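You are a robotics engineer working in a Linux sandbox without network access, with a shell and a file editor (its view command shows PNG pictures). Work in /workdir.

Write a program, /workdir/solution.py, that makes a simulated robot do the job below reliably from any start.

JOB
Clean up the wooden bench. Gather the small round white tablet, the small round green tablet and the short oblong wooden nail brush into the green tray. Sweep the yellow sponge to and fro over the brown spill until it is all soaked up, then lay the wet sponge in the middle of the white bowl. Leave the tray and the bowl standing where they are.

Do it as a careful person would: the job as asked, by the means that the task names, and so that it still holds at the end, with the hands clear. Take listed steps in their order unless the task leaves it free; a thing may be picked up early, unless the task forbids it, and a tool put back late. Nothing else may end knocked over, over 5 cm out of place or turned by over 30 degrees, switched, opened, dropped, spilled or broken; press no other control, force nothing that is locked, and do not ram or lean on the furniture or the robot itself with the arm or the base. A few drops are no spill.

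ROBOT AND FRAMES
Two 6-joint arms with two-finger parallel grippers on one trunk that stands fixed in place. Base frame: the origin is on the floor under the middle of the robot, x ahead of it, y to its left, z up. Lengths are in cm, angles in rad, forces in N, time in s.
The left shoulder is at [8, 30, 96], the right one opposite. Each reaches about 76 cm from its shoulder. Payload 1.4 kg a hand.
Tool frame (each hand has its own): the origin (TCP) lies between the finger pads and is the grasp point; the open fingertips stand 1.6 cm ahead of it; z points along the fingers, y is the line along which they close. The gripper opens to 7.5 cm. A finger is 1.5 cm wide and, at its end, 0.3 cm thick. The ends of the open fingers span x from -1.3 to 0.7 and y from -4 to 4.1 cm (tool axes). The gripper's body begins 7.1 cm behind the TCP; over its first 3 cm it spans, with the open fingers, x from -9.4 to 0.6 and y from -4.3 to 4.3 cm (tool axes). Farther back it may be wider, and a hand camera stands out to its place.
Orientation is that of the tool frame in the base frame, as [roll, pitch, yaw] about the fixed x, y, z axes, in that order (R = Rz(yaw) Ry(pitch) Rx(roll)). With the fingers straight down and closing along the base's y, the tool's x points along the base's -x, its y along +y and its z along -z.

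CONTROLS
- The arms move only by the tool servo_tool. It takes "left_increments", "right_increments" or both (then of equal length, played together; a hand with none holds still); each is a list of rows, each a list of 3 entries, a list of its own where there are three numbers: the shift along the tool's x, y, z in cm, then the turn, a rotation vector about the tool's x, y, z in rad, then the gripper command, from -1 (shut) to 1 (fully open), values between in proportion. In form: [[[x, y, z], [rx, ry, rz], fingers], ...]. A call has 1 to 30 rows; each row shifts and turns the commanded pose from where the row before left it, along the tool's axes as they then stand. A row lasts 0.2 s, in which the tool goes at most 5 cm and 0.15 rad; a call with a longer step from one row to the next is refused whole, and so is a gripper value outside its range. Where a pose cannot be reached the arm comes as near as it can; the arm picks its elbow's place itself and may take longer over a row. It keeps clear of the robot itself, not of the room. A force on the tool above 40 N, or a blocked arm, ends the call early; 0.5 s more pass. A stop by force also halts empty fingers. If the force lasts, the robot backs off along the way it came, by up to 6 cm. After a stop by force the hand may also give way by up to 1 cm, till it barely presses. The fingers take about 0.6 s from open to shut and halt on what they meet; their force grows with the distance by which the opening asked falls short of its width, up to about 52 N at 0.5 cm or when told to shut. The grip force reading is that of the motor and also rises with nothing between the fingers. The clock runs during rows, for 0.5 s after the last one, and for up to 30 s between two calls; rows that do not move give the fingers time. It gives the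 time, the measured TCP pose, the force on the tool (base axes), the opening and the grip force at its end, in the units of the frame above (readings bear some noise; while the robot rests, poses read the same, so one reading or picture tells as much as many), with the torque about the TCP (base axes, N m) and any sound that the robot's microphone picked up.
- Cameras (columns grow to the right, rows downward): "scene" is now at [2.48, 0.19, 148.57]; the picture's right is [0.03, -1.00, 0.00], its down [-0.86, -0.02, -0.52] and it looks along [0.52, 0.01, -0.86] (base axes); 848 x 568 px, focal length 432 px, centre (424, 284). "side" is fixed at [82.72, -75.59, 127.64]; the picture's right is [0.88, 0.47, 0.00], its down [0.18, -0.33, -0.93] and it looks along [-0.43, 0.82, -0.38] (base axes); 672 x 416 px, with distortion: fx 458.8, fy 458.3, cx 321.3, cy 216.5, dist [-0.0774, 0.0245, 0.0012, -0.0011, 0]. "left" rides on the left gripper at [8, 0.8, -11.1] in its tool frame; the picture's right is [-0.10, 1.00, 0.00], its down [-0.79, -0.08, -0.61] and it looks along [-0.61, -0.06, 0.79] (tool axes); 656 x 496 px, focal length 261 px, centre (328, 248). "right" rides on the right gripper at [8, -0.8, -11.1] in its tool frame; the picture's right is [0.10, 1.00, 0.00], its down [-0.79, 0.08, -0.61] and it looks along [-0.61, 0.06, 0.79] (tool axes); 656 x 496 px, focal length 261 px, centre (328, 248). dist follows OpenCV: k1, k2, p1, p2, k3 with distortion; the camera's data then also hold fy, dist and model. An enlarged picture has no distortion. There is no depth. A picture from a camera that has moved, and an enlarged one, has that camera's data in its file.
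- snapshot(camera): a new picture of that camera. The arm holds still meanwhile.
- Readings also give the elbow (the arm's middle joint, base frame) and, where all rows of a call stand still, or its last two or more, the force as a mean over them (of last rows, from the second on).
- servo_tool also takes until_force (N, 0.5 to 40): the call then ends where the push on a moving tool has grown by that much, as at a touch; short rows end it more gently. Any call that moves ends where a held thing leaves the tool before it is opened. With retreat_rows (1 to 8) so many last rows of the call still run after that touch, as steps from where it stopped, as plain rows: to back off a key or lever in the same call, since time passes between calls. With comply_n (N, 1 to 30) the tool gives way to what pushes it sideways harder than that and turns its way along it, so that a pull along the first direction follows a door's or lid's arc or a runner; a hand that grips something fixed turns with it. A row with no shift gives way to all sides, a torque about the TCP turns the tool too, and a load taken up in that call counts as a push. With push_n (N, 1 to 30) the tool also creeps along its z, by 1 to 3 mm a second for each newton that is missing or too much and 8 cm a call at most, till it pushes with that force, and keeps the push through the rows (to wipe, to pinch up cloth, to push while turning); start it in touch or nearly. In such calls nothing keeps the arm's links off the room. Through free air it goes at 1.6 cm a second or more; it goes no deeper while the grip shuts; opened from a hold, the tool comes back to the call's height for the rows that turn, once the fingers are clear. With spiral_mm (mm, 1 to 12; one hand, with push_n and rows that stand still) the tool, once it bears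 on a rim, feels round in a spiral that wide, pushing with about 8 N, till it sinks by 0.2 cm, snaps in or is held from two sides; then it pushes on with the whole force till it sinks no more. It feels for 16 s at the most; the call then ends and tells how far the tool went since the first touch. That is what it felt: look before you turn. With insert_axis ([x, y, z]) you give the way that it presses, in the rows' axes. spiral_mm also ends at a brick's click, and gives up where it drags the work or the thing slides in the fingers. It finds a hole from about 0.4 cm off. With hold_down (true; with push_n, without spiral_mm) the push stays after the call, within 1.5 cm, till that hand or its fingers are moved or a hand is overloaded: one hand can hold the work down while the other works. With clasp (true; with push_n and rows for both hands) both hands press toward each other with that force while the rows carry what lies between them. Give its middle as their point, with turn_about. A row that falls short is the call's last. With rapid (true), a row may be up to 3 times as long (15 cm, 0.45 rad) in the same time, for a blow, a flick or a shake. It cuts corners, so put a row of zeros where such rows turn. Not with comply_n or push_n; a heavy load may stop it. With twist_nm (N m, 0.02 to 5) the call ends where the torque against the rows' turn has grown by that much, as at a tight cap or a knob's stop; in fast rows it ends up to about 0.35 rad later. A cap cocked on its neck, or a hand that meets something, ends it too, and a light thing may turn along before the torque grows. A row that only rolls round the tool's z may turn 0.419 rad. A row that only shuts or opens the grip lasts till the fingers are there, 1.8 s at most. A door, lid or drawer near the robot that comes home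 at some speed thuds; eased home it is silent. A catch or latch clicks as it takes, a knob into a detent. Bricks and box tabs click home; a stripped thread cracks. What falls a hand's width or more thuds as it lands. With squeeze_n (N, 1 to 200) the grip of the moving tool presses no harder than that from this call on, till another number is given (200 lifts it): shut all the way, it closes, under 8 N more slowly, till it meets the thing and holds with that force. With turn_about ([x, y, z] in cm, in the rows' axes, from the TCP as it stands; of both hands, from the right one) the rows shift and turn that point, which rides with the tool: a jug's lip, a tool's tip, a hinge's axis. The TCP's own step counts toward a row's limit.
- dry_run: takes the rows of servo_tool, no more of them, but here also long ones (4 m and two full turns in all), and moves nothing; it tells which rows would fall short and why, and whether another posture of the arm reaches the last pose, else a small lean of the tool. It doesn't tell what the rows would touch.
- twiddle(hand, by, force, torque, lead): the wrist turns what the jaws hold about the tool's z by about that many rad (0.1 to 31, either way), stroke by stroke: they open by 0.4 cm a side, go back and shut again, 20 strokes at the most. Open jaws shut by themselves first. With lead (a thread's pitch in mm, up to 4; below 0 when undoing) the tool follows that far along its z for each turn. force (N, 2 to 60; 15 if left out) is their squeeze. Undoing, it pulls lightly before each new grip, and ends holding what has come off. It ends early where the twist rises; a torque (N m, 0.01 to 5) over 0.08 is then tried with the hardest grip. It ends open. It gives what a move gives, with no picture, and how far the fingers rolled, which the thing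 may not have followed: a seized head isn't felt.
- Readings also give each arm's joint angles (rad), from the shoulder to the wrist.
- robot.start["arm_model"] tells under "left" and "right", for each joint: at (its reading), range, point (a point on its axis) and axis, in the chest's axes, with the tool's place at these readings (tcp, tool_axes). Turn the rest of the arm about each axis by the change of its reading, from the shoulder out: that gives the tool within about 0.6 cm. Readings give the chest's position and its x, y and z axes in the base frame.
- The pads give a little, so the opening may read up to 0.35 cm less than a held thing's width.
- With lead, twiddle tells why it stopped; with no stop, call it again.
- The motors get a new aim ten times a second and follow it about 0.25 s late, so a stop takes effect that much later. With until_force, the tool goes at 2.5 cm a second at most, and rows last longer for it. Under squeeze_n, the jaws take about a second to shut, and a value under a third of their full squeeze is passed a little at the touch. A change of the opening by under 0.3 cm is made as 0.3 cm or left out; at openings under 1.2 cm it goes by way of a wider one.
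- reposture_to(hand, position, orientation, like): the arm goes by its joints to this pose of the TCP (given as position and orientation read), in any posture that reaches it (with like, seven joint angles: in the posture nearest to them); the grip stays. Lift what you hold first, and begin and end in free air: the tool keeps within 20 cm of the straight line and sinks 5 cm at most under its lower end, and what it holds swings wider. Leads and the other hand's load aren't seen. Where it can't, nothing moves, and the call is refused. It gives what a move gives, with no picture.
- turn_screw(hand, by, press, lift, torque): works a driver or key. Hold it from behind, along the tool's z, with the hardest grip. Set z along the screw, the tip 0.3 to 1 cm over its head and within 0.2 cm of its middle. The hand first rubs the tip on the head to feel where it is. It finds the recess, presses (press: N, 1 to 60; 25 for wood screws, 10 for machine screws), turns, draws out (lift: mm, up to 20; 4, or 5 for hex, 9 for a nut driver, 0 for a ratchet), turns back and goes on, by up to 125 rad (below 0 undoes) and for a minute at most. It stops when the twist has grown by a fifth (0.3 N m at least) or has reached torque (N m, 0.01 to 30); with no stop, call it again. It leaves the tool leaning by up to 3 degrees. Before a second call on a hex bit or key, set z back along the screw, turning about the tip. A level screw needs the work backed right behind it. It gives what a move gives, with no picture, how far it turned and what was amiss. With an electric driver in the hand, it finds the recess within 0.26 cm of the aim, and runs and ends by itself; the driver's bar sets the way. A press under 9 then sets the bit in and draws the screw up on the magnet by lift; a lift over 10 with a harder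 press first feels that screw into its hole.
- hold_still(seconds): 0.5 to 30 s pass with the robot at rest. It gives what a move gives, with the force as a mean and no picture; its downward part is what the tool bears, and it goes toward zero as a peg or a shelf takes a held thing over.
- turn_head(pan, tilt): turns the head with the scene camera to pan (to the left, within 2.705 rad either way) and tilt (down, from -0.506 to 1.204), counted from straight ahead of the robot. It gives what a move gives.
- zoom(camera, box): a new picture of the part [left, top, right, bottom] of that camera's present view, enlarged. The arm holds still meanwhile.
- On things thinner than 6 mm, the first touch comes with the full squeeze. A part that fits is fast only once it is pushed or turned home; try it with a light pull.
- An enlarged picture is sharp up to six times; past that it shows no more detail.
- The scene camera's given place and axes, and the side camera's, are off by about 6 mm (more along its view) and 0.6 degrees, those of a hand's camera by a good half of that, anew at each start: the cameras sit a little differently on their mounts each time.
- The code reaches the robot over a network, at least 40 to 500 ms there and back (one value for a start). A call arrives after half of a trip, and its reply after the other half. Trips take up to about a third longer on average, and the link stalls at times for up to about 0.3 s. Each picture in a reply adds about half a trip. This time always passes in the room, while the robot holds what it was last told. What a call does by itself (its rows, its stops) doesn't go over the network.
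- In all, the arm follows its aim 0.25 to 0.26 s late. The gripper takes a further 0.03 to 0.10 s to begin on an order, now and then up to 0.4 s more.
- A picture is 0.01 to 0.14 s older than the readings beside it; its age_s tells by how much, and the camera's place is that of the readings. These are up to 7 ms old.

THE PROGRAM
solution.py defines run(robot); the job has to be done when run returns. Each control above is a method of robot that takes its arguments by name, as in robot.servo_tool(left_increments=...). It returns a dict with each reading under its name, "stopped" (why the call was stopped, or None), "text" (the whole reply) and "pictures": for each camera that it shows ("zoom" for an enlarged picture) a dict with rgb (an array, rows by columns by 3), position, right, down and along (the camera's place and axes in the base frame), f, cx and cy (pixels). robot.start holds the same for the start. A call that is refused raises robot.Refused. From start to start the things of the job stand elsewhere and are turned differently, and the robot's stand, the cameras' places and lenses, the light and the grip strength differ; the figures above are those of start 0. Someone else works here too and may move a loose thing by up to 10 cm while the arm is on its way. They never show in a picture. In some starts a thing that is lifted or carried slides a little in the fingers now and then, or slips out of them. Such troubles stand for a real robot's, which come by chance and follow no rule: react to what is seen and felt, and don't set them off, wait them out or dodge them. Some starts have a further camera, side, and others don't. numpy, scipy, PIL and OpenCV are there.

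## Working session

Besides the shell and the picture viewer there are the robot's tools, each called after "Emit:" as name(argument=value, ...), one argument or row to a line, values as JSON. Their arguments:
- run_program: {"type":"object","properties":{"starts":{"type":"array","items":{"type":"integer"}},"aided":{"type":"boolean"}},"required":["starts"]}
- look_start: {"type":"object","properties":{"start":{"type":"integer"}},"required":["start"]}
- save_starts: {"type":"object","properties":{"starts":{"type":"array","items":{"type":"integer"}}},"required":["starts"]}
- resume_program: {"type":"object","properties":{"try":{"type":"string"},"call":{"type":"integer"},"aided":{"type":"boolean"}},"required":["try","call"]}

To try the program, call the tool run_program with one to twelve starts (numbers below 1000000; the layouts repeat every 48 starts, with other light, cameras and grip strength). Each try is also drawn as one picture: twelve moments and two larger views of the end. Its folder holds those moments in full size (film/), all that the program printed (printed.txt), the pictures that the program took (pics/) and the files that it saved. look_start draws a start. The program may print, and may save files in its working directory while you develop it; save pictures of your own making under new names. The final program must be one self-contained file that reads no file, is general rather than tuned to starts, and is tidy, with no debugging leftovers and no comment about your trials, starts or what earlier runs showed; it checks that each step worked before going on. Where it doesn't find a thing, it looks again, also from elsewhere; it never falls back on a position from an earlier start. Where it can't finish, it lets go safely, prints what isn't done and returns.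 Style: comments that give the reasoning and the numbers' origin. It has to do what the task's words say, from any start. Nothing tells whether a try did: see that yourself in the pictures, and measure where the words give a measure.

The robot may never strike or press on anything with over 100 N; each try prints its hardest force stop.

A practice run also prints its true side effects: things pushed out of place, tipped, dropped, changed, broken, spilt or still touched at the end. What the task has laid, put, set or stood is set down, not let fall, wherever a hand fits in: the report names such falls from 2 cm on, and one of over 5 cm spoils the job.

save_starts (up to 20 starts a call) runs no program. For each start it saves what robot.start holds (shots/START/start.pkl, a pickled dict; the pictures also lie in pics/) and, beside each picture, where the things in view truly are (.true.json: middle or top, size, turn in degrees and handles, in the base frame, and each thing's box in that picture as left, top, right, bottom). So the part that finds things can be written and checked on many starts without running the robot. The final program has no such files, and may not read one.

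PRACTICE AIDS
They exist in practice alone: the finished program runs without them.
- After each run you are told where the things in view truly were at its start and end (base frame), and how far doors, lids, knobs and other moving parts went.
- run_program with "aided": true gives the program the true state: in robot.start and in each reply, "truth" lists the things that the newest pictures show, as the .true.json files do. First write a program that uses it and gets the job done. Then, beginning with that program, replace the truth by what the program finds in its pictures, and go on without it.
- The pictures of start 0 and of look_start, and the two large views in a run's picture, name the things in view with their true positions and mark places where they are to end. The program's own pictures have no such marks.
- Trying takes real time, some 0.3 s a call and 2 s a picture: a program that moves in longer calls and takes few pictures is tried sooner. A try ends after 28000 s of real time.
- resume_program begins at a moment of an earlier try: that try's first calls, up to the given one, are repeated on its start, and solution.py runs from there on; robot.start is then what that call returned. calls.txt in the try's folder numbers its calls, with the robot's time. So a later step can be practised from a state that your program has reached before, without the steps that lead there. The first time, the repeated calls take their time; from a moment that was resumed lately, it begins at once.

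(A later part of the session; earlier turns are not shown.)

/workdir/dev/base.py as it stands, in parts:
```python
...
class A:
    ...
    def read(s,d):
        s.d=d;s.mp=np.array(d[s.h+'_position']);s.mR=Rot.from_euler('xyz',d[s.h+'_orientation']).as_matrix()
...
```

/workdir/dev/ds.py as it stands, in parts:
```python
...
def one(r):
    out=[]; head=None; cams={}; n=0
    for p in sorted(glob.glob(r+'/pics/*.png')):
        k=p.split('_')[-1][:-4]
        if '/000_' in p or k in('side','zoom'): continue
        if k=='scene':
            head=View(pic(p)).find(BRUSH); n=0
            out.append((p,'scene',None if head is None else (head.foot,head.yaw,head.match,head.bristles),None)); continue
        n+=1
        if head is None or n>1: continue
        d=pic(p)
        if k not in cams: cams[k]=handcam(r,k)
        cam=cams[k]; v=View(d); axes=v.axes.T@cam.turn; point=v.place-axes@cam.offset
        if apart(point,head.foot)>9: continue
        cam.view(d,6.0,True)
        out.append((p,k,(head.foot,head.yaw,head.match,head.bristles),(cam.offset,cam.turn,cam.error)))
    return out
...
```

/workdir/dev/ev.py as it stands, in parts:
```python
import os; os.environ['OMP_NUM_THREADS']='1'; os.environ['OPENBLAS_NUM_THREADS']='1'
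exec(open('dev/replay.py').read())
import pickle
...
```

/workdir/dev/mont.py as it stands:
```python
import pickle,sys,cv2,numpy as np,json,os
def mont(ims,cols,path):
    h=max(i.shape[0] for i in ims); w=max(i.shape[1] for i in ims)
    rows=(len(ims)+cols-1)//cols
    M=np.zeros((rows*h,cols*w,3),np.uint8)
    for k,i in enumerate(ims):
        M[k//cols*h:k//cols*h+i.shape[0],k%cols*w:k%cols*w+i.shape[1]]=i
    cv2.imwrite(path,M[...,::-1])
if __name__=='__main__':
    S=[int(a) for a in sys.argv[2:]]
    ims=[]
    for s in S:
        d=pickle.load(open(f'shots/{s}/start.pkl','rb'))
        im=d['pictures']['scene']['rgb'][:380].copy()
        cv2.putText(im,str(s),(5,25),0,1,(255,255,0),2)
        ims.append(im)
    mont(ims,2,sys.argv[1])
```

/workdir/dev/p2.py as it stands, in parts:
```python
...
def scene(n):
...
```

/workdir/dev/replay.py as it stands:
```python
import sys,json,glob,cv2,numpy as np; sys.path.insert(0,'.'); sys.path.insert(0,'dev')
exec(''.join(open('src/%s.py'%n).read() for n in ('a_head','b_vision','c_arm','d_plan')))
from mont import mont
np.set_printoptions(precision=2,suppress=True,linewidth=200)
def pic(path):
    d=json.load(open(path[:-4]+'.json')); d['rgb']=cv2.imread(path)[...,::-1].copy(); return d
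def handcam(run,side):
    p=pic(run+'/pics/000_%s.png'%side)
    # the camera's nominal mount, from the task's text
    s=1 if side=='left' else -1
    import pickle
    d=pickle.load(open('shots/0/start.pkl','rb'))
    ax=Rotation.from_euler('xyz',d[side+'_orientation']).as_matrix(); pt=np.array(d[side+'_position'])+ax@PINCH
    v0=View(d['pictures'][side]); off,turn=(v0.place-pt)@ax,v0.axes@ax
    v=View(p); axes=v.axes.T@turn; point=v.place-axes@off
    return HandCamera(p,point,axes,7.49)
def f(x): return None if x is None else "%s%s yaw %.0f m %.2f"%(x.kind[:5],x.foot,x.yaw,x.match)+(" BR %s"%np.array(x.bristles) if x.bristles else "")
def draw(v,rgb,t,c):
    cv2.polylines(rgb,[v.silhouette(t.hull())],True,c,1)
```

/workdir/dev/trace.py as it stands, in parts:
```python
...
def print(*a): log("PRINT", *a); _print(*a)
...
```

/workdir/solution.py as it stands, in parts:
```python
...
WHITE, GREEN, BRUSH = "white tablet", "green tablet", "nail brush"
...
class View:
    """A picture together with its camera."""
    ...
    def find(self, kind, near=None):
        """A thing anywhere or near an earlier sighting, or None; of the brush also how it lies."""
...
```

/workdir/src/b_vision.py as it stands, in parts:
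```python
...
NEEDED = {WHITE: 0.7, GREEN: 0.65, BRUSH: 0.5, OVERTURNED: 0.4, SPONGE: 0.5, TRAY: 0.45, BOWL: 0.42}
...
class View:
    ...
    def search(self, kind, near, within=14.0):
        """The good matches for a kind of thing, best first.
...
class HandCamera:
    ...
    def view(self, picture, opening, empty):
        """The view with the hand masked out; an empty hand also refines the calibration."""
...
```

View /workdir/dev/a.png

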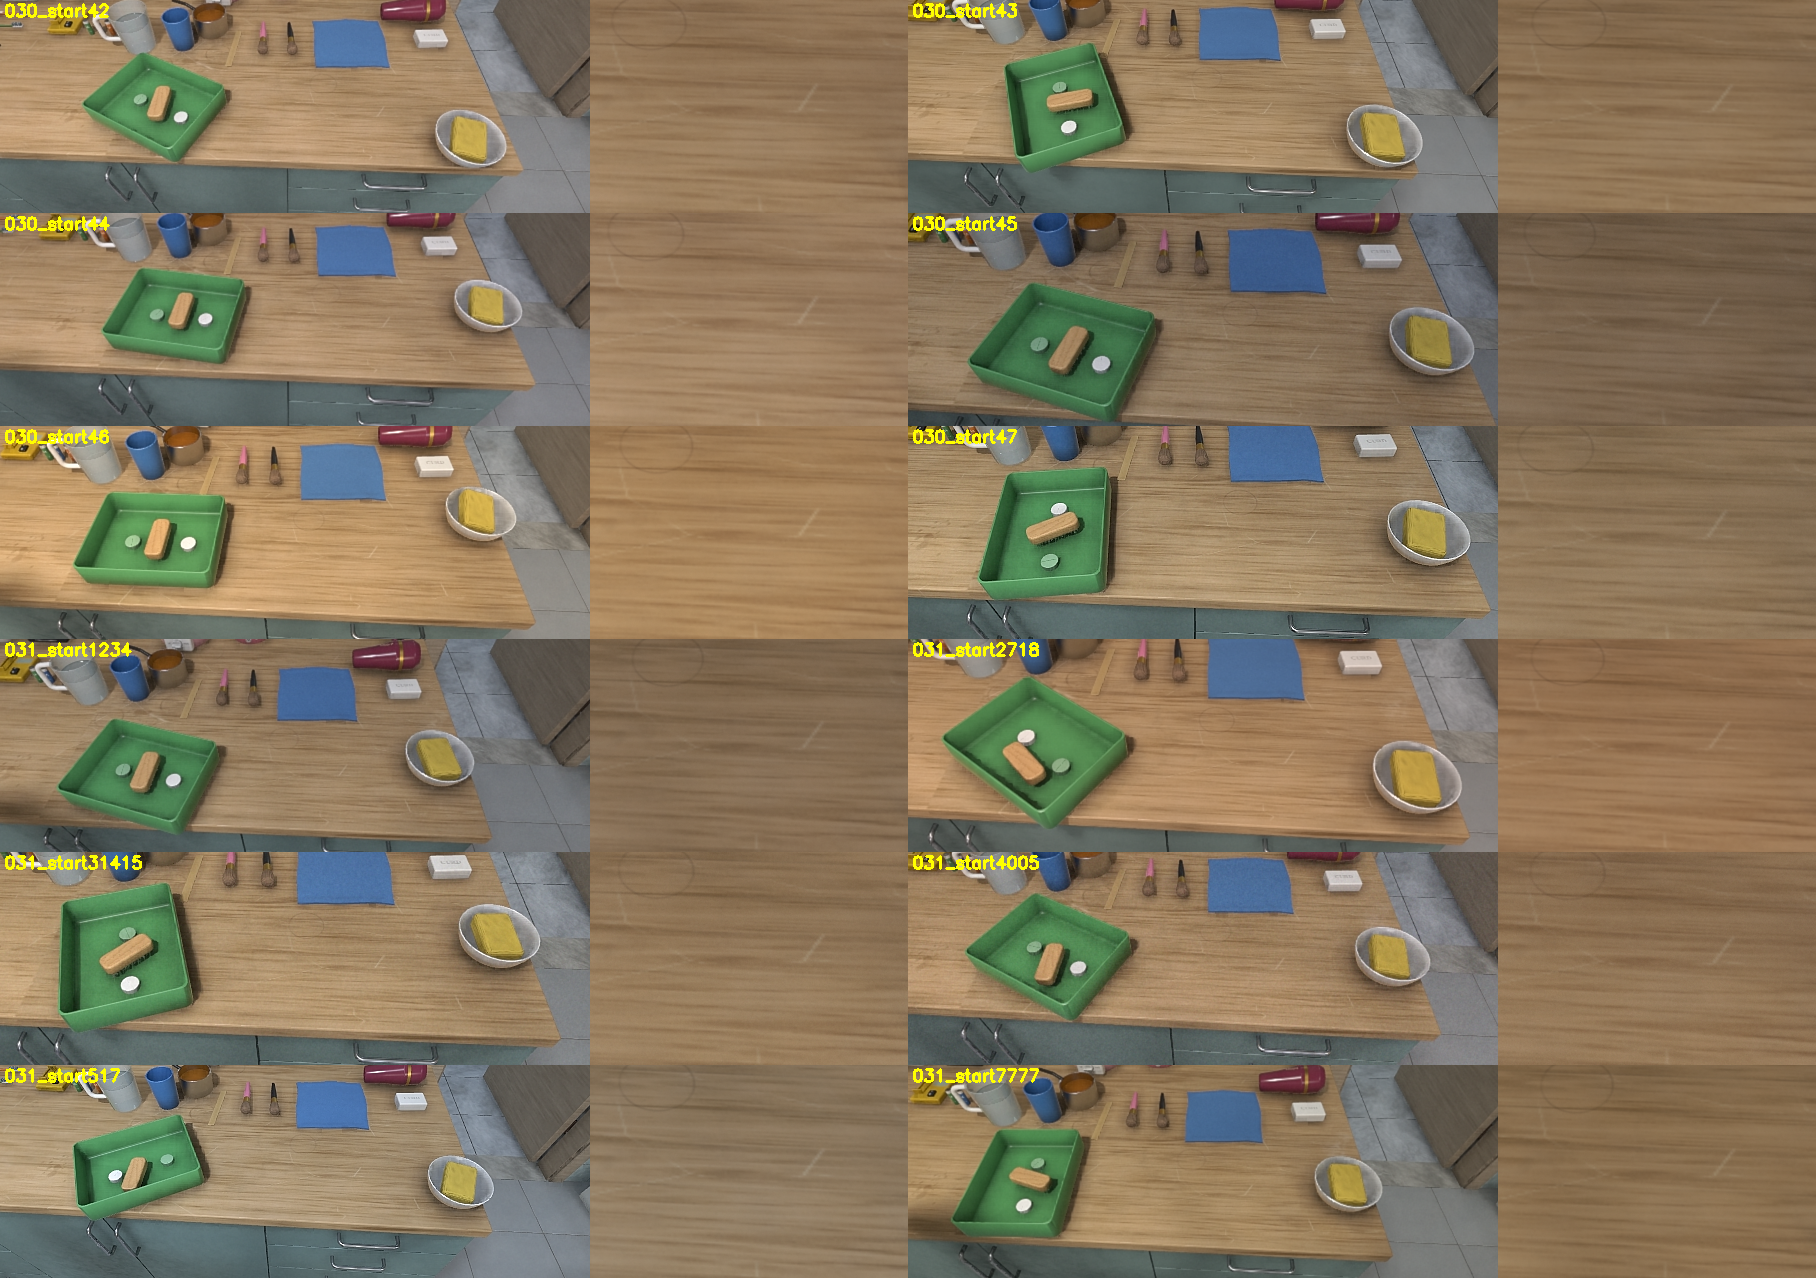

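```bash
cd /workdir && cat > /tmp/r517.py <<'E'
exec(open('dev/replay.py').read())
for p in sorted(glob.glob('runs/031_start517/pics/*scene.png'))[:4]: print(p[-13:],f(View(pic(p)).find(WHITE)))
E
python /tmp/r517.py; cat runs/030*/printed.txt runs/031*/printed.txt; cmp solution.py dev/final_v3.py && echo "same as tested"; rm -rf __pycache__; grep -nE "^(import|from) " solution.py; grep -niE "\b(trial|earlier run|start [0-9]|debug|todo)\b" solution.py; ls
```

```text
000_scene.png white[56.57  6.97 86.  ] yaw 0 m 0.90
007_scene.png white[56.51  7.06 86.  ] yaw 0 m 0.90
023_scene.png white[56.52  7.07 86.  ] yaw 0 m 0.90
055_scene.png white[49.92 44.07 86.  ] yaw -0 m 0.92
Starting over, as the white tablet is not where it was.
same as tested
8:from contextlib import suppress
9:from dataclasses import dataclass, replace
11:import cv2
12:import numpy as np
13:from scipy import ndimage
14:from scipy.spatial.transform import Rotation
dev
pics
runs
shots
solution.py
src
src_before_layin
start0
```

```bash
cd /workdir && cat > /tmp/r517.py <<'E'
exec(open('dev/replay.py').read())
r='runs/031_start517'; cam=handcam(r,'left'); print('calib',cam.match,cam.error); ims=[]
for p in sorted(glob.glob(r+'/pics/*.png'))[4:13]:
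    d=pic(p)
    if p.endswith('scene.png'): t=View(d).find(WHITE); print(p[-13:],f(t)); continue
    v=cam.view(d,5.4,True); s=v.find(WHITE,t); NEEDED[WHITE]=0.3; s2=v.find(WHITE,t); NEEDED[WHITE]=0.7
    print('   ',p[-12:],f(s),'|',f(s2),'cam z %.1f'%v.place[2],'calib %.2f'%cam.match,cam.error)
    rgb=d['rgb'].copy()
    if s2: draw(v,rgb,s2,(255,0,0))
    cv2.putText(rgb,p[-12:],(4,22),0,.8,(255,255,0),2); ims.append(cv2.resize(rgb,None,fx=.7,fy=.7,interpolation=cv2.INTER_AREA))
mont(ims,4,'dev/a.png')
E
python /tmp/r517.py
```

```text
calib 0.6879609425862631 [-0.09  0.11 -0.05]
007_scene.png white[56.51  7.06 86.  ] yaw 0 m 0.90
    010_left.png white[54.69  7.59 86.07] yaw -1 m 0.81 | white[54.69  7.59 86.07] yaw -1 m 0.81 cam z 102.4 calib 0.69 [-0.09  0.11 -0.05]
    012_left.png white[55.25  7.31 85.62] yaw 0 m 0.77 | white[55.25  7.31 85.62] yaw 0 m 0.77 cam z 96.9 calib 0.69 [-0.09  0.11 -0.05]
    018_left.png None | white[55.49  7.21 85.52] yaw -3 m 0.69 cam z 93.9 calib 0.69 [-0.09  0.11 -0.05]
023_scene.png white[56.52  7.07 86.  ] yaw 0 m 0.90
    026_left.png white[54.66  7.73 86.1 ] yaw -2 m 0.83 | white[54.66  7.73 86.1 ] yaw -2 m 0.83 cam z 101.9 calib 0.69 [-0.09  0.11 -0.05]
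    029_left.png white[55.14  7.42 85.66] yaw -1 m 0.81 | white[55.14  7.42 85.66] yaw -1 m 0.81 cam z 97.1 calib 0.69 [-0.09  0.11 -0.05]
    036_left.png white[55.51  7.37 85.47] yaw 3 m 0.73 | white[55.51  7.37 85.47] yaw 3 m 0.73 cam z 94.0 calib 0.69 [-0.09  0.11 -0.05]
    042_left.png None | None cam z 105.4 calib 0.69 [-0.09  0.11 -0.05]
```

View /workdir/dev/a.png

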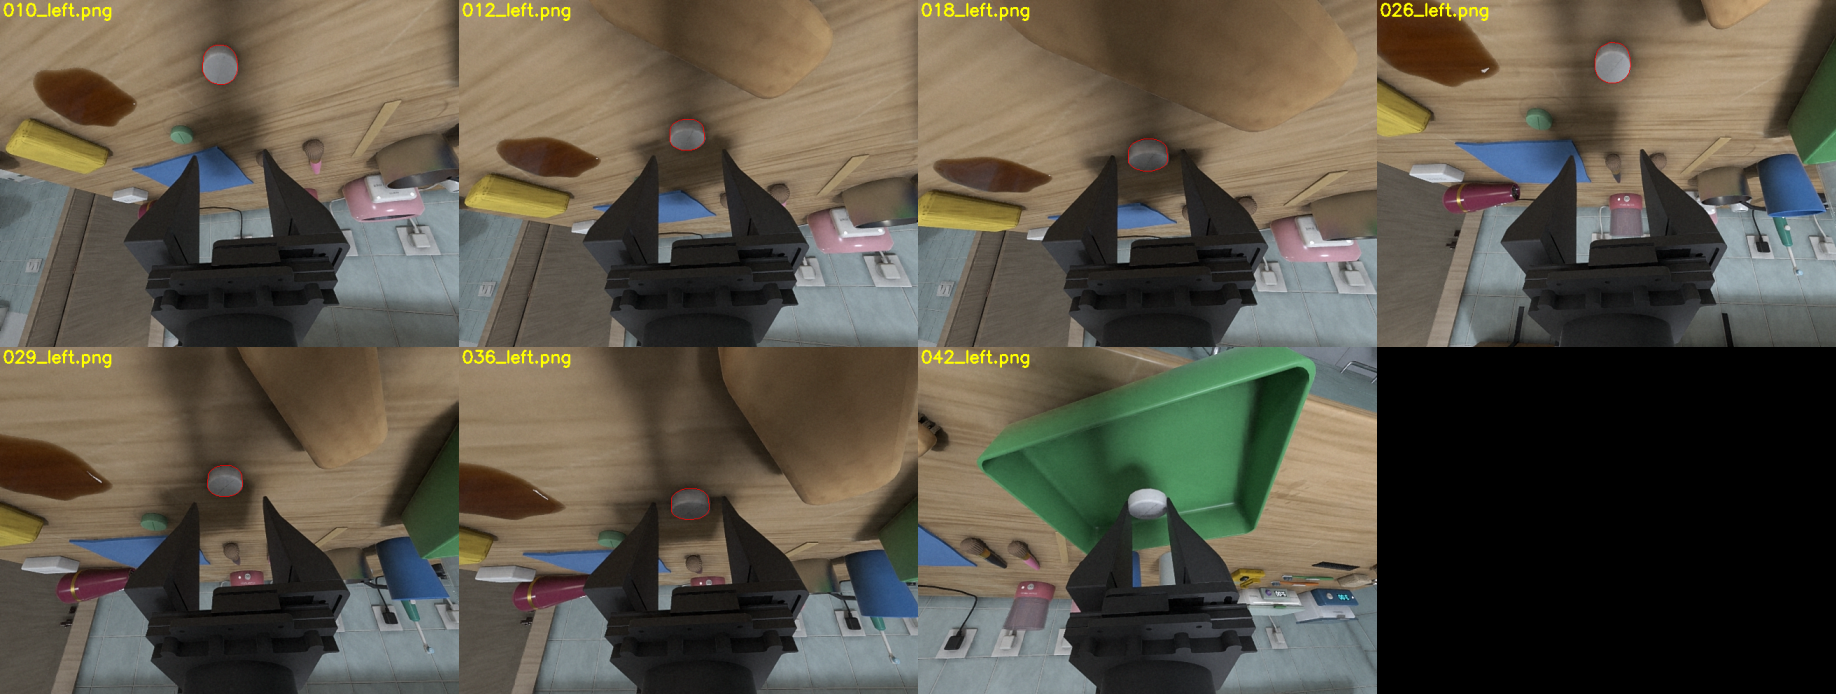

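```bash
cd /workdir && cat > /tmp/w.py <<'E'
import re,glob,numpy as np
np.set_printoptions(precision=2,suppress=True,linewidth=200)
for kind in ('white tablet','green tablet','nail brush','sponge'):
    M=[];none=[]
    for r in sorted(glob.glob('runs/01[2-9]*/log.txt')+glob.glob('runs/02*/log.txt')):
        L=open(r).read().split('\n')
        for i,l in enumerate(L):
            if l.startswith('  find %s hand'%kind) and 'BRIST' not in l:
                if l.endswith('None'):
                    if 'not where' in L[i+1] and kind in L[i+1]: none.append(r[5:-8])
                else: M.append(float(re.search(r' m ([\d.]+)',l).group(1)))
    M=np.array(M); print(kind,len(M),'pct 1,5,25,50',np.percentile(M,[1,5,25,50]),'lowest',np.sort(M)[:10],'missed',none)
E
python /tmp/w.py
```

```text
white tablet 306 pct 1,5,25,50 [0.74 0.79 0.86 0.88] lowest [0.71 0.71 0.73 0.74 0.74 0.75 0.75 0.75 0.76 0.77] missed []
green tablet 380 pct 1,5,25,50 [0.82 0.85 0.88 0.89] lowest [0.75 0.76 0.81 0.82 0.82 0.83 0.83 0.83 0.84 0.84] missed []
nail brush 314 pct 1,5,25,50 [0.52 0.57 0.7  0.76] lowest [0.5  0.51 0.51 0.52 0.52 0.53 0.53 0.53 0.53 0.53] missed ['014_start105', '014_start105', '014_start105', '014_start105', '014_start105', '014_start105', '014_start105', '014_start105', '014_start111', '014_start111', '014_start111', '014_start111', '015_start102', '015_start102', '015_start102', '015_start102', '015_start102', '016_start108', '016_start108', '016_start108', '016_start108', '016_start108', '016_start108', '018_start112', '018_start115', '028_start37', '028_start37', '028_start37']
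sponge 438 pct 1,5,25,50 [0.54 0.67 0.84 0.86] lowest [0.5  0.52 0.52 0.54 0.54 0.55 0.57 0.57 0.61 0.61] missed []
```

```bash
cd /workdir && ls -la && cmp solution.py dev/final_v3.py && echo identical && wc -l solution.py && python -B -c "import ast;ast.parse(open('solution.py').read());print('parses')" && grep -nE "open\(|pickle|truth|imwrite|\.save\(|np\.load" solution.py; rm -rf __pycache__
```

```text
total 104
drwxr-xr-x   9 agent agent  4096 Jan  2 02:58 .
drwxr-xr-x  22 root  root   4096 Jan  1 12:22 ..
drwxr-xr-x   2 agent agent  4096 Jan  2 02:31 dev
drwxr-xr-x   2 agent agent  4096 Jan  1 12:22 pics
drwxr-xr-x 163 agent agent  4096 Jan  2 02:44 runs
drwxr-xr-x  21 agent agent  4096 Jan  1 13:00 shots
-rw-r--r--   1 agent agent 67403 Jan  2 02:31 solution.py
drwxr-xr-x   2 agent agent  4096 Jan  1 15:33 src
drwxr-xr-x   2 agent agent  4096 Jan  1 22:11 src_before_layin
drwxr-xr-x   3 agent agent  4096 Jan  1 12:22 start0
identical
1302 solution.py
parses
```

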